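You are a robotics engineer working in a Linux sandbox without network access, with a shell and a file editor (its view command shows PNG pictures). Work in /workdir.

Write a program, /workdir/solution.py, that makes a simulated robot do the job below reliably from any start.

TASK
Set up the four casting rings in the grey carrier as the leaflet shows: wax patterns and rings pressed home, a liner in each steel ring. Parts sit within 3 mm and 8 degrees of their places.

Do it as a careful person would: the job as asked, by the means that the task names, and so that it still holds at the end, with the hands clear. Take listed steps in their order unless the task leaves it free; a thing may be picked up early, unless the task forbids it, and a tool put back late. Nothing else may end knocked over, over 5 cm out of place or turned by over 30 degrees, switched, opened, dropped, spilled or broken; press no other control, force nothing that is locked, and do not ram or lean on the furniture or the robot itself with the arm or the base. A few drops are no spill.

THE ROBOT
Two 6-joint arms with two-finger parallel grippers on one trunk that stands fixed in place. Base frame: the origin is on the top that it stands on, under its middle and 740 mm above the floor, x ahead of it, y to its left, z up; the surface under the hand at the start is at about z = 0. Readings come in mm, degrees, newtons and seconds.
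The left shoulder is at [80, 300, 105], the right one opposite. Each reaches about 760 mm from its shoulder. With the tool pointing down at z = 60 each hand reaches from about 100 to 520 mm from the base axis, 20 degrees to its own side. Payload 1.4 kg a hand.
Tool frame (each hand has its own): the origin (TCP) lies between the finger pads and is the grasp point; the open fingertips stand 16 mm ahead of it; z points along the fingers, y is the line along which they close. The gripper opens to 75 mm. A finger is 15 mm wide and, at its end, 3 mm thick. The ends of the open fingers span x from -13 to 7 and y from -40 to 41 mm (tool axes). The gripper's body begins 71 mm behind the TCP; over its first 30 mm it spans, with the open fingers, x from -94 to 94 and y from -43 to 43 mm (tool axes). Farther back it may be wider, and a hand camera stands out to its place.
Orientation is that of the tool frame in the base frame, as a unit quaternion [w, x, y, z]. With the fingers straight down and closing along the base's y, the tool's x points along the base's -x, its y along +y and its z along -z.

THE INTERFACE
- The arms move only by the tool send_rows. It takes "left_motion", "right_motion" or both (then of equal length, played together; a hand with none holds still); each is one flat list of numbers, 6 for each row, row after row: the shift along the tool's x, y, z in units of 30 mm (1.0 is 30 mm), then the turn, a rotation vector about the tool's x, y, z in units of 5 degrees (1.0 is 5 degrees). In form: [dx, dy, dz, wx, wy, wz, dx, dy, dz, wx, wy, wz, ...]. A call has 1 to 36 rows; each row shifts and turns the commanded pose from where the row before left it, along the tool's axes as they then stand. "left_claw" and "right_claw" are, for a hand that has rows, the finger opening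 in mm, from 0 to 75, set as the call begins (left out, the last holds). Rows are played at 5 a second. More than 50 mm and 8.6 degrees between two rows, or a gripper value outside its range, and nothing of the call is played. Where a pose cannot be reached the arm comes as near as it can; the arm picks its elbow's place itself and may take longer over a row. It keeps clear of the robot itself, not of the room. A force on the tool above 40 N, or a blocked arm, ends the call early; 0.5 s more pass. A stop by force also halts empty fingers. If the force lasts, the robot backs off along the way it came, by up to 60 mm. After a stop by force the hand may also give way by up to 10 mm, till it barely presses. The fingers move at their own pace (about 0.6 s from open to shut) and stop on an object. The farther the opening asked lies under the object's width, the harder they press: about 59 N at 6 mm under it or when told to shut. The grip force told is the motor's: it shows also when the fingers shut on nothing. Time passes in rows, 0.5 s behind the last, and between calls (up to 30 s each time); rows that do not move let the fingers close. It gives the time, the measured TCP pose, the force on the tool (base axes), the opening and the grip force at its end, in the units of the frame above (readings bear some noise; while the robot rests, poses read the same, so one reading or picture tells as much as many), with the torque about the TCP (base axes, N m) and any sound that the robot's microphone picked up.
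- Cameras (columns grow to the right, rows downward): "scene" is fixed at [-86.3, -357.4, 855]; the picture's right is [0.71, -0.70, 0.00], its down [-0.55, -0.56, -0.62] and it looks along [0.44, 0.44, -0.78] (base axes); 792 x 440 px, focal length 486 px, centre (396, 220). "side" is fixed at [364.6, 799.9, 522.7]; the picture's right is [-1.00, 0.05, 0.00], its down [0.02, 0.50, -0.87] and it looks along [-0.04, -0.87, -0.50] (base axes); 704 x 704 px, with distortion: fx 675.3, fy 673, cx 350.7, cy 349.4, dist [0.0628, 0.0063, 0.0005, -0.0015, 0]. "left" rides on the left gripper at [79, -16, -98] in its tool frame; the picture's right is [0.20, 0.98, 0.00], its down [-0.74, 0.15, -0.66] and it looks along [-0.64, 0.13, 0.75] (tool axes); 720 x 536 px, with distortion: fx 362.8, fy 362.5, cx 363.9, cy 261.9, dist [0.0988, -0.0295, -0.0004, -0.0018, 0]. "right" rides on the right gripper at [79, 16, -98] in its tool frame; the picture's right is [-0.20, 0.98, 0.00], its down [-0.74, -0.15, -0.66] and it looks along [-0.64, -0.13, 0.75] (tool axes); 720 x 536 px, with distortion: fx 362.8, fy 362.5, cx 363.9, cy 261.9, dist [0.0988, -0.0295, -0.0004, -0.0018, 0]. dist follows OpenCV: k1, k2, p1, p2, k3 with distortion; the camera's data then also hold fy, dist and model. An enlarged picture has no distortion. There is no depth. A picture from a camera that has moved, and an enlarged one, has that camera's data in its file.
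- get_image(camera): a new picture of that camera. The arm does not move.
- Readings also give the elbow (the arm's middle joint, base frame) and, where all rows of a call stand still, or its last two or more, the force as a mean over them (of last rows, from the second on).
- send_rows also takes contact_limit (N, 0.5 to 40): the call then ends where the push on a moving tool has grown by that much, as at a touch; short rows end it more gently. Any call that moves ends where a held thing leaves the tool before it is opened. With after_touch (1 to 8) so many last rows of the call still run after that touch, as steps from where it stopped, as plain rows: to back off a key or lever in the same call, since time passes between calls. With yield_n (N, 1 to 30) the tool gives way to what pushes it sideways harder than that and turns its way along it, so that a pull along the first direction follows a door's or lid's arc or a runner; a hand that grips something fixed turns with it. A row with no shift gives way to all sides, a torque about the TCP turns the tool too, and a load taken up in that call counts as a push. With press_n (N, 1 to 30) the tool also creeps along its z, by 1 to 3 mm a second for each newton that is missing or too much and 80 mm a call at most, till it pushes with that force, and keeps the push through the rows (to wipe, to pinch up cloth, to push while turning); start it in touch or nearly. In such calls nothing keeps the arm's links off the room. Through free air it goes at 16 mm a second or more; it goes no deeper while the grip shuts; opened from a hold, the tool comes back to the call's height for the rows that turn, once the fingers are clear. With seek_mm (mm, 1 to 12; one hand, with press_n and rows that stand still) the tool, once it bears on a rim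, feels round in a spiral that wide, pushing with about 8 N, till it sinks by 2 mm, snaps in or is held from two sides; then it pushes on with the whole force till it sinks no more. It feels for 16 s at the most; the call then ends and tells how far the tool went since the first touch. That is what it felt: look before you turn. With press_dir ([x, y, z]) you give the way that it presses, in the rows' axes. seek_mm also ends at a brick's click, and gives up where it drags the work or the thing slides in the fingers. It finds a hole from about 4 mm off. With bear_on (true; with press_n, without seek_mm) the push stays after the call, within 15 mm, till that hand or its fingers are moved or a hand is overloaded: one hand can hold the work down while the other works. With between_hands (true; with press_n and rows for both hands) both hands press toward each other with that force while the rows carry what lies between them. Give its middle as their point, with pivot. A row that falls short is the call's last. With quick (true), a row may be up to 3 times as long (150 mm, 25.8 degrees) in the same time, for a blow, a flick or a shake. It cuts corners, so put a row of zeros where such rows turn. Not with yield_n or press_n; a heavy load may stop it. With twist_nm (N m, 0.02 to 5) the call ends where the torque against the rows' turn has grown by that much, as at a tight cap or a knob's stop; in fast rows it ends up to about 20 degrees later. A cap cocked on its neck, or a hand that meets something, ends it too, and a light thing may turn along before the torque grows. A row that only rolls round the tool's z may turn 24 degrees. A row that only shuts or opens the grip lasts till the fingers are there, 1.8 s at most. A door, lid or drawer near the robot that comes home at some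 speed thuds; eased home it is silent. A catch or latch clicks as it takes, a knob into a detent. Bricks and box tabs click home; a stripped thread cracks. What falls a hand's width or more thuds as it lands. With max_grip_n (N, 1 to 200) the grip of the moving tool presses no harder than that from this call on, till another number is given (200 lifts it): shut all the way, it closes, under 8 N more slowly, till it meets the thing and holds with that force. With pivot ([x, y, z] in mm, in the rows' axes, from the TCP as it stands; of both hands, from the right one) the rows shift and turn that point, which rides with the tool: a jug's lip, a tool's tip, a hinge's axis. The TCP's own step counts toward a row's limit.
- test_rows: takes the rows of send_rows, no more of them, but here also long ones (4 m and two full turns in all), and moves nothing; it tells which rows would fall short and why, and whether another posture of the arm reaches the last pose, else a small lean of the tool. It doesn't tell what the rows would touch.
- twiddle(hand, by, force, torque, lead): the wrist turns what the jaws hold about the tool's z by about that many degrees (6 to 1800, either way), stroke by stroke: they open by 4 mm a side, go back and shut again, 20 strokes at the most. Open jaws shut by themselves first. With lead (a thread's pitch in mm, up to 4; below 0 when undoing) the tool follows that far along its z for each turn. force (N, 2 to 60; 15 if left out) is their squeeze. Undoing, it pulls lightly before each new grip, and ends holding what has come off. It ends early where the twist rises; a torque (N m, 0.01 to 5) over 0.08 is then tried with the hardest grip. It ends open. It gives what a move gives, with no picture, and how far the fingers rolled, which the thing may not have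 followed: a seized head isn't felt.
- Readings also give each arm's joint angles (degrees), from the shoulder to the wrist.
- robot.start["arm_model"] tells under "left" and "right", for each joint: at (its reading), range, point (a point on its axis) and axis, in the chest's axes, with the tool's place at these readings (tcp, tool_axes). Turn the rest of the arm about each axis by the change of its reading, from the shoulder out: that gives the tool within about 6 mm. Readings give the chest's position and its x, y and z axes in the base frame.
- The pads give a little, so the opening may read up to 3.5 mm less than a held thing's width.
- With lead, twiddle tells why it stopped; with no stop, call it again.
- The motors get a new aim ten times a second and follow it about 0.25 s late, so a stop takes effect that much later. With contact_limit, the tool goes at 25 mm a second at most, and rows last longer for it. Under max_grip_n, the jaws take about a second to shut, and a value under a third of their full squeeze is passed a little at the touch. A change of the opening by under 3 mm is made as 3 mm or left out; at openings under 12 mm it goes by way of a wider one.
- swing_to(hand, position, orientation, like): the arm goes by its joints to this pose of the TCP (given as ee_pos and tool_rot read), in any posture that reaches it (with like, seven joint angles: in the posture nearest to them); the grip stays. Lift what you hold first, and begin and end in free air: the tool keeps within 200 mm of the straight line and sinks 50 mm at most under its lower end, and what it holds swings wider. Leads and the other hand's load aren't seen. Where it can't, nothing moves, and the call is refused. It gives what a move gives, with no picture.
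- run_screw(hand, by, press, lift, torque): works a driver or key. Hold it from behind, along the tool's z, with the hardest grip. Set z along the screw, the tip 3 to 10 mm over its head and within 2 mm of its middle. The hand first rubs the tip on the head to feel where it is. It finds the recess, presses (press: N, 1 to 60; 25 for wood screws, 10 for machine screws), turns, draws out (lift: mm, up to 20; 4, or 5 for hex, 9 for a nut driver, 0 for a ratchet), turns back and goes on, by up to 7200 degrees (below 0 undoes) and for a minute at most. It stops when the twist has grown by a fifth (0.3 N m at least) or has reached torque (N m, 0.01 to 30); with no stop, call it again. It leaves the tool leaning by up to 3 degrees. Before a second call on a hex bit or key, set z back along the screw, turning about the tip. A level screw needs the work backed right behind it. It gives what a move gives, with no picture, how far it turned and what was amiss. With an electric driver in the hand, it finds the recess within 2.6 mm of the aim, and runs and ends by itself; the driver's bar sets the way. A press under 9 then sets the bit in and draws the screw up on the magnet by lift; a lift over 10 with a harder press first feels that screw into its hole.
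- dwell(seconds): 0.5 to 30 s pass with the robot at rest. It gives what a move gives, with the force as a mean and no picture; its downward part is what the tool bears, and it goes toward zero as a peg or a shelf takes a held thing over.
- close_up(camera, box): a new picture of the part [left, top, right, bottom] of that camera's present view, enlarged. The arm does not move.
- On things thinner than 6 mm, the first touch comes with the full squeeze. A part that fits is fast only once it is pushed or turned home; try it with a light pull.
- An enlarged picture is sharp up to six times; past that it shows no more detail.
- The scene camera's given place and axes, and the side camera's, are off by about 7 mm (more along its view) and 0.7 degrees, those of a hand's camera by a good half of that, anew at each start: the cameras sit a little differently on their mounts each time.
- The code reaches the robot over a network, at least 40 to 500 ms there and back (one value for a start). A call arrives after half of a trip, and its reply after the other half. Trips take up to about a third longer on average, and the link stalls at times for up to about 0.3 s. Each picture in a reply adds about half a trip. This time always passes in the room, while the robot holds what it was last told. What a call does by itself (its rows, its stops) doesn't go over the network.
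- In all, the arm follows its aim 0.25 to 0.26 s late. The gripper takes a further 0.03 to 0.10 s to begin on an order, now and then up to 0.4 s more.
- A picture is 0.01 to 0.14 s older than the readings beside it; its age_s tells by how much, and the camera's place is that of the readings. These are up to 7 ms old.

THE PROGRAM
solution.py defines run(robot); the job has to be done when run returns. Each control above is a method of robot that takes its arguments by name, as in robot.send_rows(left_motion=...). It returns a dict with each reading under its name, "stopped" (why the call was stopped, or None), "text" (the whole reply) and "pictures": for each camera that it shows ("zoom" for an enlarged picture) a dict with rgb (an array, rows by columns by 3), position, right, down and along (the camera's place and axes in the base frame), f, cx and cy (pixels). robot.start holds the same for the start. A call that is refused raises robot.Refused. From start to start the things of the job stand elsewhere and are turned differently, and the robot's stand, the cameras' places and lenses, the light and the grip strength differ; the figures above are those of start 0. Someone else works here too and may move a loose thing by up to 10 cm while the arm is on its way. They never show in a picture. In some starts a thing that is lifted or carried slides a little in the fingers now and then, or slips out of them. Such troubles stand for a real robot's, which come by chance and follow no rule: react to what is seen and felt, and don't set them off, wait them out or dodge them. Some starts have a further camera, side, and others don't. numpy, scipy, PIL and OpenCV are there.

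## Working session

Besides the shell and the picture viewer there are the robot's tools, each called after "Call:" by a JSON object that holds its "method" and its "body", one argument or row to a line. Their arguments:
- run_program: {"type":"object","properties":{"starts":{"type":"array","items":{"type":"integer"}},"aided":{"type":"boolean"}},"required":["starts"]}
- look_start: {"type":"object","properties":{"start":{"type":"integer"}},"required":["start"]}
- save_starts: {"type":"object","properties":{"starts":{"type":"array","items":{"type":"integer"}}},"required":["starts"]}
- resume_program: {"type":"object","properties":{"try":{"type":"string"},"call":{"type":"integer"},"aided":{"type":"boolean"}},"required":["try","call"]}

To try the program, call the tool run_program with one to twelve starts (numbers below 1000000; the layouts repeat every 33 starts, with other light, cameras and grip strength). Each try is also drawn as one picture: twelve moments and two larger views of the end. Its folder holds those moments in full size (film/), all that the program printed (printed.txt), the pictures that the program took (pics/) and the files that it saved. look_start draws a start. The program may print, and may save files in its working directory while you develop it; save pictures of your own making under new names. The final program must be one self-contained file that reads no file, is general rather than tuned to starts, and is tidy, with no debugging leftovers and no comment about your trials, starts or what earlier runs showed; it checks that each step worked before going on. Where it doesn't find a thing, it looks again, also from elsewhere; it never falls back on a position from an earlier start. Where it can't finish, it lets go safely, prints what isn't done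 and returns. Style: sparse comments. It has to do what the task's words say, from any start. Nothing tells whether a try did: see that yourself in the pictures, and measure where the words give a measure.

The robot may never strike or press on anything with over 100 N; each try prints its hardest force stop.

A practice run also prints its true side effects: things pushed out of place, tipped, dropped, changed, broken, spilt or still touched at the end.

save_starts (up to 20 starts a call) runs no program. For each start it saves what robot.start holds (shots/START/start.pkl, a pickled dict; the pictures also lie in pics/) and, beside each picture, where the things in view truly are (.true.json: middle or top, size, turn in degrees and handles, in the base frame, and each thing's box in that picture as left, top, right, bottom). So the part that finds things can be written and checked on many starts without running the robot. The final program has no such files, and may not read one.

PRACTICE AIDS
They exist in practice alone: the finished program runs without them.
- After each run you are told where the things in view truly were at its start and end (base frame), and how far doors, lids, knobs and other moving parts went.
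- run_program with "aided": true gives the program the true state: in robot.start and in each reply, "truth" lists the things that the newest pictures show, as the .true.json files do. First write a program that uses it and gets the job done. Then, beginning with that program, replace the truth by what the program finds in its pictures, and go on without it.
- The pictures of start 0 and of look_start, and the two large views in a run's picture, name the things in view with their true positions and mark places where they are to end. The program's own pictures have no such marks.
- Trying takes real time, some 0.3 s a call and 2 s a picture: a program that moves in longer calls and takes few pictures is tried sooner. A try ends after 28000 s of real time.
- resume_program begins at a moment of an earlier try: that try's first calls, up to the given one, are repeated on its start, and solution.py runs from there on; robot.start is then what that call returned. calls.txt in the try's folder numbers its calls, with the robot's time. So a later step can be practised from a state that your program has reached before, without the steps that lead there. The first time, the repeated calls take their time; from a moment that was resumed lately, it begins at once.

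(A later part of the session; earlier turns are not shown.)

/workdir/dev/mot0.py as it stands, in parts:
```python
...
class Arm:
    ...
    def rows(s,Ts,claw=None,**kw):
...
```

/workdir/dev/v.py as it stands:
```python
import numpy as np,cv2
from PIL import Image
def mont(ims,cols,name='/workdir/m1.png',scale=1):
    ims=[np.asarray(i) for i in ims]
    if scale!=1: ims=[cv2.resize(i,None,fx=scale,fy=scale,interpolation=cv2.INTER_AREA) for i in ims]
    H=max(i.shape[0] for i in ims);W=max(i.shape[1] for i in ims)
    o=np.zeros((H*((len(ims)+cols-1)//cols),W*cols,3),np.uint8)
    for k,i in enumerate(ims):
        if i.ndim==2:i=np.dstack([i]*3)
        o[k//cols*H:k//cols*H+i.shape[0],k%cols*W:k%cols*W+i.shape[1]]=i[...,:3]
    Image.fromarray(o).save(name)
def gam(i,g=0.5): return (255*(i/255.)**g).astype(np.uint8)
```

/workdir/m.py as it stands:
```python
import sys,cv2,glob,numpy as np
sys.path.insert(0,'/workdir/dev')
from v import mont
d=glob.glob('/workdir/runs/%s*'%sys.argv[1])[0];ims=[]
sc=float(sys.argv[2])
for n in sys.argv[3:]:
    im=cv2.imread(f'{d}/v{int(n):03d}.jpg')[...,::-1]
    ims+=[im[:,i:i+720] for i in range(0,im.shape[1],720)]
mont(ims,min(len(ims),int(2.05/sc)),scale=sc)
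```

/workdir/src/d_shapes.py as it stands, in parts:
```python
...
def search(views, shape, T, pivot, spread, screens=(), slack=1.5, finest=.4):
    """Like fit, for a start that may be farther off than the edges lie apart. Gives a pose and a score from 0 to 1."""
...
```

Call:
{"method": "run_program", "body": {
  "starts": [157,142,41,44,45,47]
}}

```text
start 157: the program ran to its end; ended at 2523 s after 1335 calls; force stops 0; side effects: none; picture: runs/037_start157/film.png
truly, at the start (base frame, mm): ring carrier middle [256.0, 449.0, 7.0], turned -109.0 degrees; red sprue base middle [385.0, 720.0, 11.0], turned -126.0 degrees; small ring liner middle [169.0, 295.0, 25.0], turned 26.0 degrees; green sprue base middle [151.0, 596.0, 11.0], turned -96.0 degrees; yellow sprue base middle [320.0, 604.0, 11.0], turned -136.0 degrees; blue sprue base middle [285.0, 702.0, 11.0], turned 172.0 degrees; large ring liner middle [477.0, 139.0, 25.0], turned -51.0 degrees; red wax pattern middle [214.0, 607.0, 4.0], turned -126.0 degrees; small steel ring middle [301.0, 215.0, 17.0], turned 106.0 degrees; green wax pattern middle [424.0, 653.0, 4.0], turned 43.0 degrees; green silicone ring middle [304.0, 298.0, 20.0], turned -167.0 degrees; yellow wax pattern middle [138.0, 670.0, 6.0], turned -70.0 degrees; yellow silicone ring middle [442.0, 277.0, 27.0], turned -45.0 degrees; blue wax pattern middle [438.0, 564.0, 18.0], turned -166.0 degrees; large steel ring middle [190.0, 180.0, 27.0], turned -134.0 degrees; upper arm middle [376.0, -390.0, 8.0], turned -90.0 degrees
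truly, at the end (base frame, mm): ring carrier middle [257.0, 450.0, 7.0], turned -108.0 degrees; red sprue base middle [234.0, 497.0, 19.0], turned -60.0 degrees; small ring liner middle [234.0, 497.0, 39.0], turned 44.0 degrees; green sprue base middle [213.0, 426.0, 19.0], turned -3.0 degrees; yellow sprue base middle [301.0, 474.0, 19.0], turned -84.0 degrees; blue sprue base middle [278.0, 405.0, 19.0], turned 169.0 degrees; large ring liner middle [278.0, 404.0, 39.0], turned 24.0 degrees; red wax pattern middle [234.0, 497.0, 38.0], turned -112.0 degrees; small steel ring middle [234.0, 497.0, 41.0], turned -101.0 degrees; green wax pattern middle [213.0, 427.0, 38.0], turned 80.0 degrees; green silicone ring middle [213.0, 426.0, 41.0], turned -81.0 degrees; yellow wax pattern middle [302.0, 473.0, 38.0], turned -21.0 degrees; yellow silicone ring middle [301.0, 474.0, 41.0], turned -82.0 degrees; blue wax pattern middle [278.0, 405.0, 38.0], turned -154.0 degrees; large steel ring middle [278.0, 405.0, 41.0], turned -66.0 degrees; purple bite record middle [250.0, -410.0, 4.0], turned -90.0 degrees

start 142: the program ran to its end; ended at 2543 s after 1281 calls; force stops 0; side effects: none; picture: runs/037_start142/film.png
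truly, at the start (base frame, mm): ring carrier middle [270.0, 192.0, 7.0], turned -94.0 degrees; red sprue base middle [347.0, 316.0, 11.0], turned -62.0 degrees; small ring liner middle [264.0, 53.0, 25.0], turned 68.0 degrees; green sprue base middle [505.0, 510.0, 11.0], turned 23.0 degrees; yellow sprue base middle [292.0, 498.0, 11.0], turned -2.0 degrees; blue sprue base middle [164.0, 360.0, 11.0], turned 4.0 degrees; large ring liner middle [406.0, -51.0, 25.0], turned 123.0 degrees; red wax pattern middle [387.0, 130.0, 4.0], turned -119.0 degrees; small steel ring middle [462.0, 171.0, 17.0], turned -21.0 degrees; green wax pattern middle [435.0, 538.0, 4.0], turned -32.0 degrees; green silicone ring middle [154.0, 66.0, 20.0], turned 109.0 degrees; yellow wax pattern middle [228.0, 408.0, 6.0], turned -177.0 degrees; yellow silicone ring middle [257.0, -33.0, 27.0], turned -131.0 degrees; blue wax pattern middle [376.0, 253.0, 7.0], turned 30.0 degrees; large steel ring middle [47.0, 119.0, 27.0], turned 52.0 degrees; incisal pin middle [439.0, -237.0, 49.0], turned -90.0 degrees
truly, at the end (base frame, mm): ring carrier middle [270.0, 192.0, 7.0], turned -94.0 degrees; red sprue base middle [237.0, 231.0, 19.0], turned -117.0 degrees; small ring liner middle [237.0, 230.0, 39.0], turned 59.0 degrees; green sprue base middle [232.0, 158.0, 19.0], turned -11.0 degrees; yellow sprue base middle [307.0, 226.0, 19.0], turned 23.0 degrees; blue sprue base middle [302.0, 154.0, 19.0], turned 144.0 degrees; large ring liner middle [301.0, 153.0, 39.0], turned 143.0 degrees; red wax pattern middle [237.0, 231.0, 38.0], turned -153.0 degrees; small steel ring middle [237.0, 231.0, 41.0], turned -100.0 degrees; green wax pattern middle [232.0, 159.0, 38.0], turned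 97.0 degrees; green silicone ring middle [232.0, 158.0, 41.0], turned 160.0 degrees; yellow wax pattern middle [306.0, 224.0, 38.0], turned -72.0 degrees; yellow silicone ring middle [307.0, 226.0, 41.0], turned -26.0 degrees; blue wax pattern middle [302.0, 154.0, 38.0], turned 151.0 degrees; large steel ring middle [302.0, 154.0, 41.0], turned 126.0 degrees; articulator frame middle [307.0, -375.0, 11.0], turned -90.0 degrees

start 41: the program ran to its end; ended at 2758 s after 1278 calls; force stops 0; side effects: none; picture: runs/037_start41/film.png
truly, at the start (base frame, mm): ring carrier middle [318.0, 108.0, 7.0], turned 179.0 degrees; red sprue base middle [310.0, 287.0, 11.0], turned 28.0 degrees; small ring liner middle [488.0, 105.0, 25.0], turned -66.0 degrees; green sprue base middle [141.0, -1.0, 11.0], turned 5.0 degrees; yellow sprue base middle [160.0, 394.0, 11.0], turned -150.0 degrees; blue sprue base middle [302.0, 397.0, 11.0], turned 17.0 degrees; large ring liner middle [332.0, -104.0, 25.0], turned 60.0 degrees; red wax pattern middle [440.0, 152.0, 4.0], turned -25.0 degrees; small steel ring middle [252.0, -77.0, 17.0], turned 92.0 degrees; green wax pattern middle [425.0, 385.0, 4.0], turned -151.0 degrees; green silicone ring middle [434.0, -98.0, 20.0], turned 45.0 degrees; yellow wax pattern middle [73.0, 170.0, 6.0], turned 86.0 degrees; yellow silicone ring middle [158.0, -194.0, 27.0], turned -48.0 degrees; blue wax pattern middle [165.0, 170.0, 7.0], turned 131.0 degrees; large steel ring middle [153.0, 78.0, 27.0], turned -111.0 degrees; incisal pin middle [439.0, -337.0, 49.0], turned -90.0 degrees
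truly, at the end (base frame, mm): ring carrier middle [318.0, 108.0, 7.0], turned 179.0 degrees; red sprue base middle [355.0, 144.0, 19.0], turned -166.0 degrees; small ring liner middle [355.0, 143.0, 39.0], turned -86.0 degrees; green sprue base middle [282.0, 144.0, 19.0], turned -74.0 degrees; yellow sprue base middle [354.0, 74.0, 19.0], turned -27.0 degrees; blue sprue base middle [280.0, 76.0, 19.0], turned -68.0 degrees; large ring liner middle [280.0, 76.0, 39.0], turned 88.0 degrees; red wax pattern middle [355.0, 144.0, 38.0], turned 97.0 degrees; small steel ring middle [355.0, 144.0, 41.0], turned 149.0 degrees; green wax pattern middle [282.0, 145.0, 38.0], turned 64.0 degrees; green silicone ring middle [282.0, 144.0, 41.0], turned 64.0 degrees; yellow wax pattern middle [353.0, 72.0, 38.0], turned -97.0 degrees; yellow silicone ring middle [354.0, 74.0, 41.0], turned 93.0 degrees; blue wax pattern middle [280.0, 76.0, 38.0], turned -15.0 degrees; large steel ring middle [280.0, 76.0, 41.0], turned -42.0 degrees; articulator frame middle [307.0, -475.0, 11.0], turned -90.0 degrees

start 44: the program ran to its end; ended at 2570 s after 1491 calls; force stops 1, the hardest at 54 N; side effects: none; picture: runs/037_start44/film.png
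truly, at the start (base frame, mm): ring carrier middle [299.0, 10.0, 7.0], turned -90.0 degrees; red sprue base middle [463.0, 311.0, 11.0], turned 176.0 degrees; small ring liner middle [445.0, -35.0, 25.0], turned 84.0 degrees; green sprue base middle [340.0, 159.0, 11.0], turned 147.0 degrees; yellow sprue base middle [187.0, 300.0, 11.0], turned -57.0 degrees; blue sprue base middle [347.0, 245.0, 11.0], turned 14.0 degrees; large ring liner middle [143.0, -92.0, 25.0], turned -126.0 degrees; red wax pattern middle [404.0, 15.0, 4.0], turned 22.0 degrees; small steel ring middle [379.0, -134.0, 17.0], turned 153.0 degrees; green wax pattern middle [156.0, 154.0, 4.0], turned -102.0 degrees; green silicone ring middle [295.0, -164.0, 20.0], turned 120.0 degrees; yellow wax pattern middle [141.0, -2.0, 6.0], turned 124.0 degrees; yellow silicone ring middle [383.0, -268.0, 27.0], turned 57.0 degrees; blue wax pattern middle [158.0, 47.0, 7.0], turned -90.0 degrees; large steel ring middle [196.0, -215.0, 27.0], turned 96.0 degrees; green post middle [442.0, -338.0, 53.0], turned -90.0 degrees
truly, at the end (base frame, mm): ring carrier middle [299.0, 10.0, 7.0], turned -90.0 degrees; red sprue base middle [263.0, 47.0, 19.0], turned 59.0 degrees; green sprue base middle [263.0, -27.0, 19.0], turned -40.0 degrees; yellow sprue base middle [333.0, 47.0, 19.0], turned 81.0 degrees; blue sprue base middle [332.0, -27.0, 19.0], turned -153.0 degrees; large ring liner middle [333.0, -27.0, 39.0], turned -126.0 degrees; red wax pattern middle [263.0, 47.0, 38.0], turned 45.0 degrees; small steel ring middle [263.0, 47.0, 41.0], turned -150.0 degrees; green wax pattern middle [263.0, -27.0, 38.0], turned 38.0 degrees; green silicone ring middle [263.0, -27.0, 41.0], turned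 -102.0 degrees; yellow wax pattern middle [332.0, 46.0, 38.0], turned -101.0 degrees; yellow silicone ring middle [333.0, 47.0, 41.0], turned 57.0 degrees; blue wax pattern middle [332.0, -27.0, 38.0], turned -2.0 degrees; large steel ring middle [332.0, -27.0, 41.0], turned 64.0 degrees; black mounting plate middle [249.0, -450.0, 6.0], turned -90.0 degrees; yellow lower model middle [253.0, -350.0, 12.0], turned -90.0 degrees

start 45: the program ran to its end; ended at 2185 s after 1217 calls; force stops 0; side effects: none; picture: runs/037_start45/film.png
truly, at the start (base frame, mm): ring carrier middle [348.0, 11.0, 7.0], turned -179.0 degrees; red sprue base middle [243.0, 232.0, 11.0], turned -158.0 degrees; small ring liner middle [289.0, -124.0, 25.0], turned 2.0 degrees; green sprue base middle [290.0, 149.0, 11.0], turned -82.0 degrees; yellow sprue base middle [159.0, 230.0, 11.0], turned 145.0 degrees; blue sprue base middle [216.0, 145.0, 11.0], turned -88.0 degrees; large ring liner middle [221.0, -186.0, 25.0], turned 71.0 degrees; red wax pattern middle [523.0, 272.0, 4.0], turned -155.0 degrees; small steel ring middle [412.0, -195.0, 17.0], turned 28.0 degrees; green wax pattern middle [349.0, -117.0, 4.0], turned -139.0 degrees; green silicone ring middle [200.0, 36.0, 20.0], turned 116.0 degrees; yellow wax pattern middle [439.0, -92.0, 6.0], turned -168.0 degrees; yellow silicone ring middle [296.0, -257.0, 27.0], turned 114.0 degrees; blue wax pattern middle [373.0, 144.0, 7.0], turned -156.0 degrees; large steel ring middle [199.0, -70.0, 27.0], turned -107.0 degrees; green post middle [442.0, -338.0, 53.0], turned -90.0 degrees
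truly, at the end (base frame, mm): ring carrier middle [348.0, 11.0, 7.0], turned -179.0 degrees; red sprue base middle [385.0, 47.0, 19.0], turned 104.0 degrees; small ring liner middle [385.0, 47.0, 39.0], turned -23.0 degrees; green sprue base middle [311.0, 47.0, 19.0], turned 107.0 degrees; yellow sprue base middle [385.0, -23.0, 19.0], turned -154.0 degrees; blue sprue base middle [312.0, -24.0, 19.0], turned 177.0 degrees; large ring liner middle [311.0, -24.0, 39.0], turned 112.0 degrees; red wax pattern middle [385.0, 47.0, 38.0], turned 147.0 degrees; small steel ring middle [385.0, 47.0, 41.0], turned -102.0 degrees; green wax pattern middle [311.0, 47.0, 38.0], turned 50.0 degrees; green silicone ring middle [311.0, 47.0, 41.0], turned 83.0 degrees; yellow wax pattern middle [386.0, -22.0, 38.0], turned 48.0 degrees; yellow silicone ring middle [385.0, -23.0, 41.0], turned -178.0 degrees; blue wax pattern middle [312.0, -24.0, 38.0], turned -85.0 degrees; large steel ring middle [312.0, -24.0, 41.0], turned -13.0 degrees; black mounting plate middle [249.0, -450.0, 6.0], turned -90.0 degrees

start 47: the program ran to its end; ended at 1913 s after 1183 calls; force stops 0; side effects: none; picture: runs/037_start47/film.png
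truly, at the start (base frame, mm): ring carrier middle [252.0, 186.0, 7.0], turned -88.0 degrees; red sprue base middle [333.0, 412.0, 11.0], turned -57.0 degrees; small ring liner middle [281.0, 64.0, 25.0], turned -126.0 degrees; green sprue base middle [327.0, 317.0, 11.0], turned -160.0 degrees; yellow sprue base middle [123.0, 447.0, 11.0], turned -121.0 degrees; blue sprue base middle [416.0, 553.0, 11.0], turned 109.0 degrees; large ring liner middle [383.0, 77.0, 25.0], turned 30.0 degrees; red wax pattern middle [455.0, 111.0, 4.0], turned 6.0 degrees; small steel ring middle [78.0, 89.0, 17.0], turned -2.0 degrees; green wax pattern middle [265.0, 494.0, 4.0], turned 109.0 degrees; green silicone ring middle [408.0, -17.0, 20.0], turned -126.0 degrees; yellow wax pattern middle [234.0, 445.0, 6.0], turned -175.0 degrees; yellow silicone ring middle [435.0, 173.0, 27.0], turned -60.0 degrees; blue wax pattern middle [596.0, 463.0, 7.0], turned 44.0 degrees; large steel ring middle [298.0, -47.0, 27.0], turned 76.0 degrees; incisal pin middle [439.0, -237.0, 49.0], turned -90.0 degrees
truly, at the end (base frame, mm): ring carrier middle [252.0, 186.0, 7.0], turned -88.0 degrees; red sprue base middle [215.0, 221.0, 19.0], turned -130.0 degrees; small ring liner middle [214.0, 221.0, 39.0], turned -87.0 degrees; green sprue base middle [218.0, 148.0, 19.0], turned -154.0 degrees; yellow sprue base middle [285.0, 225.0, 19.0], turned 159.0 degrees; blue sprue base middle [287.0, 151.0, 19.0], turned 149.0 degrees; large ring liner middle [287.0, 151.0, 39.0], turned 70.0 degrees; red wax pattern middle [215.0, 221.0, 38.0], turned -118.0 degrees; small steel ring middle [215.0, 221.0, 41.0], turned -104.0 degrees; green wax pattern middle [218.0, 149.0, 38.0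], turned 89.0 degrees; green silicone ring middle [218.0, 148.0, 41.0], turned -117.0 degrees; yellow wax pattern middle [285.0, 224.0, 38.0], turned -48.0 degrees; yellow silicone ring middle [285.0, 225.0, 41.0], turned 13.0 degrees; blue wax pattern middle [287.0, 151.0, 38.0], turned 1.0 degrees; large steel ring middle [287.0, 151.0, 41.0], turned -143.0 degrees; purple bite record middle [250.0, -610.0, 4.0], turned -90.0 degrees
```

```bash
cd /workdir; cp -r src src_bak7; for d in runs/037*; do echo "== $d"; cat $d/printed.txt; grep -E 'SETBACK|END|!!.*stopped|refused|free hands|cannot insp|short|jammed' $d/log.txt | cut -c1-230; done
```

```text
== runs/037_start142
[113] refused right hand would fall short: row 11, 12 (row 11: the arm would meet the other arm; short by 3.0 mm and 5.0 degrees; no clear posture reaches the last pose from here; it does with the tool turned by [4 [ 78.2  35.2 -3
[114] refused right hand would fall short: row 11, 12 (row 11: the arm would meet the other arm; short by 3.0 mm and 5.0 degrees; no clear posture reaches the last pose from here; it does with the tool turned by [4 [ 78.2  35.2 -3
[115] refused right hand would fall short: row 11, 12 (row 11: the arm would meet the other arm; short by 3.0 mm and 5.0 degrees; no clear posture reaches the last pose from here; it does with the tool turned by [4 [ 78.2  35.2 -3
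[542] SETBACK yellow wax pattern it did not go home
[639] SETBACK yellow wax pattern it did not go home
[1281] END t=2596
== runs/037_start157
[210] SETBACK green sprue base it has moved
[477] SETBACK green wax pattern the grip missed it
[659] SETBACK yellow wax pattern it did not go home
[699] SETBACK yellow wax pattern it did not go home
[1335] END t=2565
== runs/037_start41
[588] refused left hand would fall short: row 1, 2, 3, 4, 5 (row 1: the arm would meet the robot's body; short by 11.0 mm and 2.0 degrees; no clear posture reaches the last pose from here) [-57.8 -17.9  46.6 -17.3 -14.2  48.4] [-5
[588] SETBACK yellow wax pattern the arm cannot go there
[608] refused right hand would fall short: row 8 (row 8: the arm would meet the robot's body; short by 9.0 mm and 2.0 degrees; no clear posture reaches the last pose from here; it does with the tool turned by [20.0 [ 53.4  35.1 -2
[609] refused right hand would fall short: row 8 (row 8: the arm would meet the robot's body; short by 9.0 mm and 2.0 degrees; no clear posture reaches the last pose from here; it does with the tool turned by [20.0 [ 53.4  35.1 -2
[610] refused right hand would fall short: row 8 (row 8: the arm would meet the robot's body; short by 9.0 mm and 2.0 degrees; no clear posture reaches the last pose from here; it does with the tool turned by [20.0 [ 53.4  35.1 -2
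[610] SETBACK yellow wax pattern the arm cannot go there
[690] refused left hand would fall short: row 1, 2, 3, 4, 5 (row 1: the arm would meet the robot's body; short by 10.0 mm and 2.0 degrees; no clear posture reaches the last pose from here) [-49.4  -3.9  44.  -14.5 -21.6  35.1] [-4
[690] SETBACK yellow wax pattern the arm cannot go there
[706] refused right hand would fall short: row 7 (row 7: the arm would meet the robot's body; short by 10.0 mm and 2.0 degrees; no clear posture reaches the last pose from here; it does with the tool turned by [20. [ 56.4  37.1 -3
[707] refused right hand would fall short: row 7 (row 7: the arm would meet the robot's body; short by 10.0 mm and 2.0 degrees; no clear posture reaches the last pose from here; it does with the tool turned by [20. [ 56.4  37.1 -3
[708] refused right hand would fall short: row 7 (row 7: the arm would meet the robot's body; short by 10.0 mm and 2.0 degrees; no clear posture reaches the last pose from here; it does with the tool turned by [20. [ 56.4  37.1 -3
[708] SETBACK yellow wax pattern the arm cannot go there
[724] refused left hand would fall short: row 1, 2, 3, 4, 5 (row 1: the arm would meet the robot's body; short by 4.0 mm and 0.0 degrees; no clear posture reaches the last pose from here) [-92.7 -18.4  41.   -7.   15.4  87.9] [-92
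[724] SETBACK yellow wax pattern the arm cannot go there
[1195] SETBACK large ring liner the grip missed it
[1278] END t=2607
== runs/037_start44
[519] SETBACK red wax pattern it cannot be taken the right way
[1091] !! send_rows stopped in row 15 (left hand): the force on the tool passed its limit at 54 N (the readings are from after the stop); the commanded pose is now the measured one []
[1091] short ["left joints allow a turn about the tool's z of: [100.0, -140.0]", 'stops so far: 1, the hardest at 54 N', 'stopped in row 15 (left hand): the force on the tool passed its limit at 54 N (the readings are from after t
[1094] SETBACK yellow silicone ring stopped in row 15 (left hand): the force on the tool passed its limit at 54 N (the readings are from after the stop); the commanded pose is now the measured one
[1103] SETBACK yellow silicone ring it does not stand in its place
[1205] SETBACK yellow silicone ring it cannot be made out in the fingers
[1207] free hands left it slipped from the fingers
[1286] SETBACK yellow silicone ring it does not stand in its place
[1491] END t=2623
== runs/037_start45
[497] short ["left hand out of reach, approached as far as the arm can: row 1 (row 1: the arm would meet the robot's body; short by 16.0 mm and 4.0 degrees)", "left joints allow a turn about the tool's z of: [0.0, -100.0]"] [-50.1
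[500] SETBACK green wax pattern the arm fell short
[1217] END t=2200
== runs/037_start47
[609] SETBACK blue wax pattern the fingers met something
[1183] END t=2022
```

View /workdir/runs/037_start44/film.png

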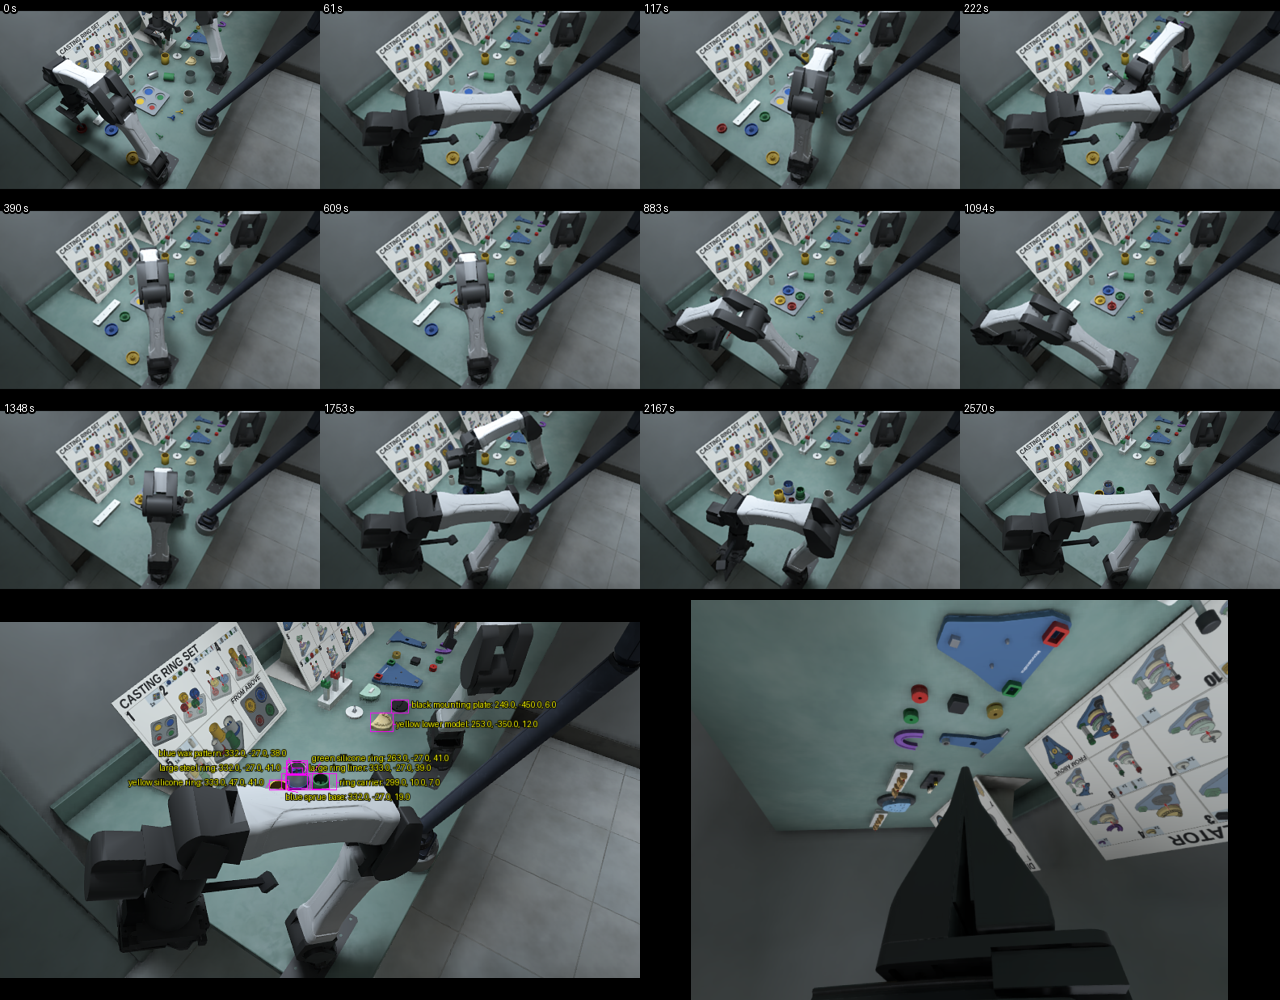

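```bash
cd /workdir; awk '/===== yellow silicone/{f=1} f' runs/037_start44/log.txt | cut -c1-200 | head -170
```

```text
[1025] ===== yellow silicone ring t=1776 cpu=319 rss=501
[1031] #212 inspect share 0.92 [ 376.1 -259.4   27.3] 0.14 0.2
[1031] plan yellow silicone ring worth 17.0 right tilt 15 roll -0 False Grip(height=36, girth=np.float64(45.0), opening=np.float64(63.0)) 0
[1034] #213 pregrasp share 0.71
[1037] grasp miss True [ 0.3  0.8  0.3 -0.2  0.2 -0.1] -0.38
[1039] width 30.4 45.0
[1042] #214 held share 0.66 [-1.9 -0.2  1.3 -0.6 -0.3 -1.9]
[1042] fitting 15.0 tilt 14
[1048] witness [-16.5 224.5  91.2] 0.33
[1049] #215 anchor share 0.85 [-0.4  0.6 -0.7]
[1050] #216 anchor share 0.85 [-0.6  0.2 -0. ]
[1050] #217 held share 0.63 [ 1.4  0.9 -2.1 -1.4  0.4 -5.1]
[1055] #218 anchor share 0.83 [-0.1  1.1 -0.1]
[1056] #219 anchor share 0.78 [-0.8  0.3 -0.1]
[1056] #220 held share 0.81 [ 0.6 -0.6 -0.1 -0.3 -0.   0.1]
[1056] off hover [ 0.8 -1.1  1.3  0.2  0.3 -0. ]
[1061] #221 anchor share 0.84 [ 0.1  1.  -0.3]
[1062] #222 anchor share 0.80 [-0.8  0.1 -0.3]
[1062] #223 held share 0.78 [-0.  -0.   0.1 -0.  -0.  -0. ]
[1062] off hover [ 0.  -0.7 -1.6  0.   0.4 -0. ]
[1063] lowered 0.21 [-0.5 -0.5 -3.8]
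[1064] #224 anchor share 0.83 [-0.2  0.9 -0.3]
[1065] #225 anchor share 0.80 [-0.9 -0.  -0.3]
[1065] #226 held share 0.75 [ 0.1 -0.   0.  -0.   0.1  0. ]
[1065] seen at [-0.3 -0.4 -3.8] 0.56
[1075] #227 anchor share 0.86 [-0.6  0.3 -0. ]
[1075] #228 review share 0.73 [-0.3  0.4  1.6] 0.8 [72.4 73.5]
[1078] #229 anchor share 0.82 [ 0.7 -0.3  0.1]
[1084] touch -0.71 [ 0.1  0.5 -0.2]
[1085]    force [-2.6  2.4  3.7] [ 3.  -0.4  0.7]
[1087]    force [-0.2 -0.8 11.7] [-1.2 -5.2 -2.8]
[1089]    force [ 0.  -1.9 20. ] [-4.5 -9.6 -4. ]
[1091] !! send_rows stopped in row 15 (left hand): the force on the tool passed its limit at 54 N (the readings are from after the stop); the commanded pose is now the measured one []
[1091] short ["left joints allow a turn about the tool's z of: [100.0, -140.0]", 'stops so far: 1, the hardest at 54 N', 'stopped in row 15 (left hand): the force on the tool passed its limit at 54 N 
[1094] SETBACK yellow silicone ring stopped in row 15 (left hand): the force on the tool passed its limit at 54 N (the readings are from after the stop); the commanded pose is now the measured one
[1096] ===== yellow silicone ring t=1896 cpu=333 rss=501
[1100] around 0.76 [ 0.5  0.4 -0.8] own 0.47 [-0.2 -6.8 12.5]
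[1100] #230 anchor share 0.20 [ 0.5  0.4 -0.8]
[1103] #231 anchor share 0.57 [-0.1 -4.6 -4.4]
[1103] #232 review share 0.43 [0.  1.9 8.2] 13.21 [18.5 19.8 43.2]
[1103] #233 review share 0.44 [0.1 2.  8.2] 13.23 [23.5 27.5 44.1]
[1103] SETBACK yellow silicone ring it does not stand in its place
[1108] ===== large steel ring t=1924 cpu=342 rss=501
[1114] #234 inspect share 0.82 [ 189.5 -208.7   27.7] 0.19 0.65
[1114] plan large steel ring worth 16.9 right tilt 15 roll 0 False Grip(height=36, girth=np.float64(50.0), opening=np.float64(68.0)) 0
[1117] #235 pregrasp share 0.78
[1123] grasp miss True [ 1.5 -1.6  0.7 -0.4 -0.3  0.5] -0.32
[1125] width 49.2 50.0
[1128] #236 held share 0.81 [-0.4  0.1 -1.  -0.4 -0.2 -0.1]
[1128] fitting 15.0 tilt 14
[1134] witness [-157.7  132.5  119.3] 0.25
[1135] #237 anchor share 0.89 [ 0.7  1.3 -0.4]
[1136] #238 anchor share 0.87 [-0.2  0.8  0. ]
[1136] #239 held share 0.71 [ 0.3  0.2 -0.4  0.3  0.  -0.9]
[1141] #240 anchor share 0.85 [1.4 1.5 0.9]
[1142] #241 anchor share 0.78 [-0.1  1.1 -0. ]
[1142] #242 held share 0.65 [ 0.1  0.1 -0.2 -0.   0.2  0. ]
[1142] off hover [-0.8 -4.1  0.1 -0.5  0.  -0. ]
[1146] #243 anchor share 0.83 [ 0.9  1.4 -0.3]
[1147] #244 anchor share 0.77 [-0.2  0.9 -0.3]
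[1147] #245 held share 0.75 [ 0.   0.   0.  -0.2 -0.2  1.6]
[1147] off hover [ 0.6  0.5  0.5 -0.7  0.1 -0. ]
[1150] lowered 0.55 [ 0.2  1.  -3.4]
[1151] #246 anchor share 0.81 [ 0.5  1.9 -0.5]
[1152] #247 anchor share 0.75 [-0.1  1.  -0. ]
[1152] #248 held share 0.75 [-0.1 -0.1  0.1 -0.1  0.1  0.1]
[1152] seen at [ 0.6  0.5 -3.3] 1.0
[1164] #249 anchor share 0.85 [-1.  -0.  -0.7]
[1164] #250 review share 0.78 [-0.4  0.3  1.4] 0.87 [77.3 77.9]
[1167] #251 anchor share 0.84 [-0.   0.5 -0.5]
[1171] touch -0.13 [-0.9  0.1  0.4]
[1172]    force [-1.2 -1.   6.7] [-1.3 -0.3  1.6]
[1174]    force [-0.5  0.  14.1] [-1.6 -1.   0.4]
[1176] !! send_rows None ['heard: snap']
[1176]    force [ 0.2 -0.7 20.1] [-1.1 -1.6 -1.6]
[1181] ===== yellow silicone ring t=2042 cpu=360 rss=501
[1189] #252 inspect share 0.81 [319.4  50.4  47.3] 11.79 16.25
[1189] plan yellow silicone ring worth 15.9 left tilt 4 roll 3 False Grip(height=36, girth=np.float64(45.0), opening=np.float64(63.0)) 0
[1192] #253 pregrasp share 0.78
[1200] grasp miss True [-1.3  4.  -0.5 -0.7 -0.5 -2.4] 0.61
[1202] width 29.6 45.0
[1205] #254 held share 0.28 [-5.6 -1.3 -1.8  2.2 -3.2 -0.2]
[1205] SETBACK yellow silicone ring it cannot be made out in the fingers
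[1207] free hands left it slipped from the fingers
[1209] ===== yellow silicone ring t=2098 cpu=365 rss=501
[1215] #255 inspect share 0.27 [318.3  54.5  22.1] 4.16 -6.42
[1215] #256 around share 0.35 0.04 [332.5  52.9  33.9] 3.38 5.61
[1215] #257 around share 0.24 0.04 [299.5  57.8  21.8] 84.01 -3.43
[1215] #258 around share 0.29 0.1 [330.3  58.4  49.2] 29.18 14.69
[1215] #259 around share 0.27 0.1 [327.8  57.4  27.1] 16.31 -5.12
[1215] #260 around share 0.33 0.1 [324.6  54.6  37.9] 15.2 5.94
[1274] carrier [288.4  17. ] 0.75
[1274] carrier [288.7  16.9] 0.73
[1274] found [('yellow silicone ring', None, 0)]
[1280] #261 inspect share 0.74 [324.1  54.5  46. ] 7.85 16.21
[1283] #262 anchor share 0.80 [-2.3  0.6  4.4]
[1286] #263 anchor share 0.57 [ 3.1 -0.9 -3.6]
[1286] #264 review share 0.44 [-1.8  1.5  9.6] 5.43 [33.9 31.4 44.2]
[1286] #265 review share 0.44 [-1.8  1.5  9.6] 5.43 [34.8 38.4 44.3]
[1286] SETBACK yellow silicone ring it does not stand in its place
[1291] ===== yellow silicone ring t=2271 cpu=406 rss=501
[1297] #266 inspect share 0.77 [324.6  54.3  45.3] 7.06 15.7
[1300] #267 anchor share 0.69 [-1.2  1.9  2.6]
[1303] #268 anchor share 0.83 [-2.   1.5  2.9]
[1303] #269 review share 0.73 [-1.6  0.2  2.2] 8.91 [71.  73.3]
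[1306] #270 anchor share 0.86 [-0.4 -0.3  3. ]
[1313] touch 0.17 [ 0.4 -0.3  0.7]
[1314]    force [ 5.1 -3.5 11.7] [ 4.4 -0.6  1.1]
[1316]    force [ 0.7 -0.1 14.9] [ 5.4 -1.  -1. ]
[1318] !! send_rows None ['heard: snap']
[1318]    force [-0.2  1.2 20.7] [ 3.8  1.1 -6.1]
[1323] ===== small ring liner t=2334 cpu=411 rss=501
[1333] #271 inspect share 0.88 [436.1 -25.3  25.5] 0.11 0.45
[1333] plan small ring liner worth 14.0 left tilt 30 roll -0 False Grip(height=42, girth=np.float64(29.4), opening=np.float64(47.4)) 0
[1340] #272 pregrasp share 0.85
[1345] grasp miss True [ 1.3 -0.6  2.3 -0.6 -0.9 -1.1] -2.59
[1347] width 28.8 29.4
[1350] #273 held share 0.76 [ 1.7 -0.  -0.6  3.4  0.   5.6]
[1350] fitting 15.0 tilt 31
[1354] witness [-108.  -156.3  119.5] 0.43
[1355] #274 anchor share 0.74 [ 0.3  0.6 -0.1]
[1356] #275 anchor share 0.76 [-0.1  0.6  1. ]
[1356] #276 held share 0.78 [-0.6 -0.   0.7 -0.4  0.2 -1. ]
[1359] #277 anchor share 0.72 [-0.6  1.6 -0.3]
[1360] #278 anchor share 0.75 [-0.4  0.4  1.4]
[1360] #279 held share 0.78 [-0.2  0.1 -0.1 -0.1  0.1  0. ]
[1360] off hover [-0.4  5.7 -2.   0.4 -0.1  0. ]
[1371] #280 anchor share 0.68 [-0.4  0.5  0.7]
[1372] #281 anchor share 0.74 [-0.4  0.2  1.5]
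[1372] #282 held share 0.82 [ 0.4  0.1 -0.6 -0.2  0.8  0.1]
[1372] off hover [ 0.4  2.2 -3.1  1.4 -0.4 -0. ]
[1381] #283 anchor share 0.73 [-0.2  0.7  1. ]
[1382] #284 anchor share 0.73 [-0.6  0.4  1.5]
[1382] #285 held share 0.76 [ 0.   0.1 -0.   0.1  0.1 -0.1]
[1382] off hover [-0.4 -0.8  4.8 -0.6 -0.   0. ]
[1384] #286 anchor share 0.75 [-0.2  0.7  0.9]
[1385] #287 anchor share 0.74 [-0.6  0.3  1.6]
[1385] #288 held share 0.76 [-0.  -0.  -0.  -0.1  0.   0. ]
[1385] off hover [ 0.2 -0.   0.8  0.4 -0.   0. ]
[1386] lowered -1.42 [-0.2  1.  -5.9]
[1387] #289 anchor share 0.72 [-0.5  0.8  1. ]
[1388] #290 anchor share 0.73 [-0.5  0.3  1.5]
[1388] #291 held share 0.76 [ 0.1 -0.1 -0.1 -0.1 -0.   0. ]
[1388] seen at [-0.1  0.9 -5.9] 1.52
[1396] #292 anchor share 0.75 [-0.6  0.1  0.2]
[1396] lined 82 [-0.  -0.1]
[1396] #293 review share 0.70 [-0.5  1.1  0.6] 0.02 [70.5 33.8]
[1396] ===== large ring liner t=2476 cpu=422 rss=501
[1404] #294 inspect share 0.92 [134.3 -86.5  26. ] 0.04 0.94
[1404] plan large ring liner worth 17.0 right tilt 15 roll -0 False Grip(height=42, girth=np.float64(45.4), opening=np.float64(63.4)) 0
[1407] #295 pregrasp share 0.87
[1414] grasp miss True [ 0.6 -0.2 -0.6 -0.1 -0.1  0.3] 0.43
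[1416] width 44.8 45.4
[1419] #296 held share 0.82 [-0.6  0.2  0.7 -0.7 -0.1 -2.7]
[1419] fitting 14.41 tilt 15
[1423] witness [-99.6 199.6  94.4] 0.34
[1424] #297 anchor share 0.78 [-0.5  0.  -0.4]
[1425] #298 anchor share 0.78 [-1.1 -1.2 -0.1]
[1425] #299 held share 0.76 [-0.3 -0.1  0.5 -0.6  0.2 -1.9]
[1428] #300 anchor share 0.77 [-1.4 -0.5  1. ]
[1429] #301 anchor share 0.75 [-1.2 -1.3 -0.1]
[1429] #302 held share 0.65 [ 0.4  0.1 -1.   0.1 -0.6  0. ]
[1429] off hover [ 1.5 -1.1  3.7  0.8 -0.4 -0. ]
[1438] #303 anchor share 0.74 [-1.8  0.3  1.3]
[1439] #304 anchor share 0.73 [-1.2 -1.6 -0.2]
[1439] #305 held share 0.65 [ 0.1  0.1 -0.1 -0.   0.2  0. ]
[1439] off hover [ 0.2 -0.6 -3.2  0.2  0.1 -0. ]
[1443] #306 anchor share 0.73 [-1.9  0.3  1.3]
[1444] #307 anchor share 0.73 [-1.5 -1.6 -0.3]
[1444] #308 held share 0.65 [ 0.2  0.1 -0.4 -0.1  0.5  0. ]
```

```bash
cd /workdir; python3 m.py 037_start44 0.66 228 229 230 231 252 254 269 293; tail -8 runs/037_start44/log.txt | cut -c1-160; cat runs/03[457]*/log.txt | grep -E '=====|  force|touch|snap' | python3 -c "
import sys,re,numpy as np
part='';rows=[];cur=None
for l in sys.stdin:
    if '=====' in l: part=re.search('===== (.*) t=',l)[1]
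    elif 'touch' in l: cur=[part,[],False];rows.append(cur)
    elif 'force [' in l and cur:
        m=re.findall(r'\[([^\]]*)\]',l)[1:];f,p=[np.array(x.split(),float) for x in m];cur[1].append((f,p));cur[2]=cur[2] or snap;snap=False
    snap='snap' in l
for part,fs,s in rows:
    if 'silicone' in part: print(part[:8],s,' | '.join('%.0fN (%.0f %.0f %.1f)'%(f[2],*p) for f,p in fs))
"
```

```text
[1483] #327 anchor share 0.80 [-1.3 -1.1 -2. ]
[1483] lined 103 [-0.1  0. ]
[1483] #328 review share 0.82 [-0.3  0.4  2.3] 0.15 [81.8 31.1]
[1486] #329 anchor share 0.92 [-0.7  0.8 -1.9]
[1489] #330 anchor share 0.73 [-1.6  0.2 -0. ]
[1489] lined 219 [-0.2  0.1]
[1489] #331 review share 0.71 [1.4 0.2 0.2] 1.7 [71.3 29.7]
[1491] END t=2623
green si True 9N (-0 -1 1.7) | 15N (-1 -1 0.9) | 22N (-0 -1 -0.6)
yellow s True 10N (1 -1 2.3) | 16N (2 -0 1.3) | 23N (2 -1 -0.2)
green si True 9N (1 -1 2.7) | 16N (1 -1 2.2) | 25N (1 -2 1.0)
yellow s True 6N (1 1 2.3) | 15N (1 1 1.5) | 23N (1 1 0.1)
green si True 8N (-1 -0 2.4) | 13N (-1 -1 1.0) | 19N (-0 -0 -1.1)
yellow s True 8N (-1 -0 1.9) | 14N (-1 -0 0.8) | 21N (0 0 -0.7)
green si True 7N (1 -1 1.9) | 14N (0 -0 0.7) | 22N (0 -1 -0.8)
yellow s True 7N (4 5 1.5) | 14N (5 6 0.2) | 20N (4 5 -2.1)
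green si True 10N (1 3 4.5) | 19N (1 3 2.9)
yellow s True 8N (-1 0 1.3) | 14N (-0 0 0.3) | 21N (0 0 -1.7)
green si True 13N (3 1 5.1) | 21N (4 0 4.0)
yellow s True 8N (1 0 2.5) | 16N (1 0 2.1) | 24N (0 1 0.6)
green si True 7N (2 -1 2.4) | 14N (2 -2 1.4) | 23N (2 -1 -0.5)
yellow s True 6N (1 2 1.5) | 12N (2 2 0.2) | 23N (3 2 -1.8)
green si True 8N (1 -2 2.0) | 16N (0 -2 1.2) | 22N (1 -2 -0.2)
yellow s True 10N (0 2 2.1) | 16N (-0 2 1.1) | 22N (-1 3 -1.1)
green si True 8N (0 0 1.9) | 16N (0 1 1.3) | 23N (0 1 -0.2)
yellow s True 7N (2 1 1.6) | 15N (2 2 0.3) | 20N (3 1 -1.3)
green si True 10N (1 -1 2.2) | 16N (1 -0 0.8)
yellow s True 7N (4 -1 2.2) | 14N (4 -1 1.7) | 22N (4 -0 -0.1)
green si True 9N (1 -2 2.4) | 17N (0 -2 2.2) | 25N (0 -2 1.0)
yellow s True 10N (-1 -2 2.7) | 16N (-0 -1 2.5) | 25N (-2 -0 -0.4)
green si True 9N (-1 1 1.1) | 15N (-1 2 0.5) | 22N (-1 2 -0.8)
yellow s True 6N (-1 -0 1.0) | 12N (-0 1 0.3) | 21N (0 0 -1.7)
green si True 8N (0 -1 2.2) | 15N (1 -1 1.5) | 20N (1 -2 0.2)
yellow s True 9N (0 -1 1.7) | 15N (-0 -0 0.5) | 24N (-1 1 -2.7)
green si True 8N (1 -1 1.6) | 15N (2 -2 0.9) | 22N (2 -1 -1.0)
yellow s False 4N (3 -0 0.7) | 12N (-1 -5 -2.8) | 20N (-4 -10 -4.0)
yellow s True 12N (4 -1 1.1) | 15N (5 -1 -1.0) | 21N (4 1 -6.1)
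green si True 8N (1 0 1.6) | 16N (0 1 -0.2)
yellow s True 6N (3 2 1.4) | 15N (2 2 0.1) | 20N (2 2 -1.9)
green si True 8N (-1 -1 2.2) | 15N (-1 -1 0.7)
yellow s True 9N (-1 -1 2.3) | 14N (-0 -1 1.4) | 23N (0 -0 0.2)
```

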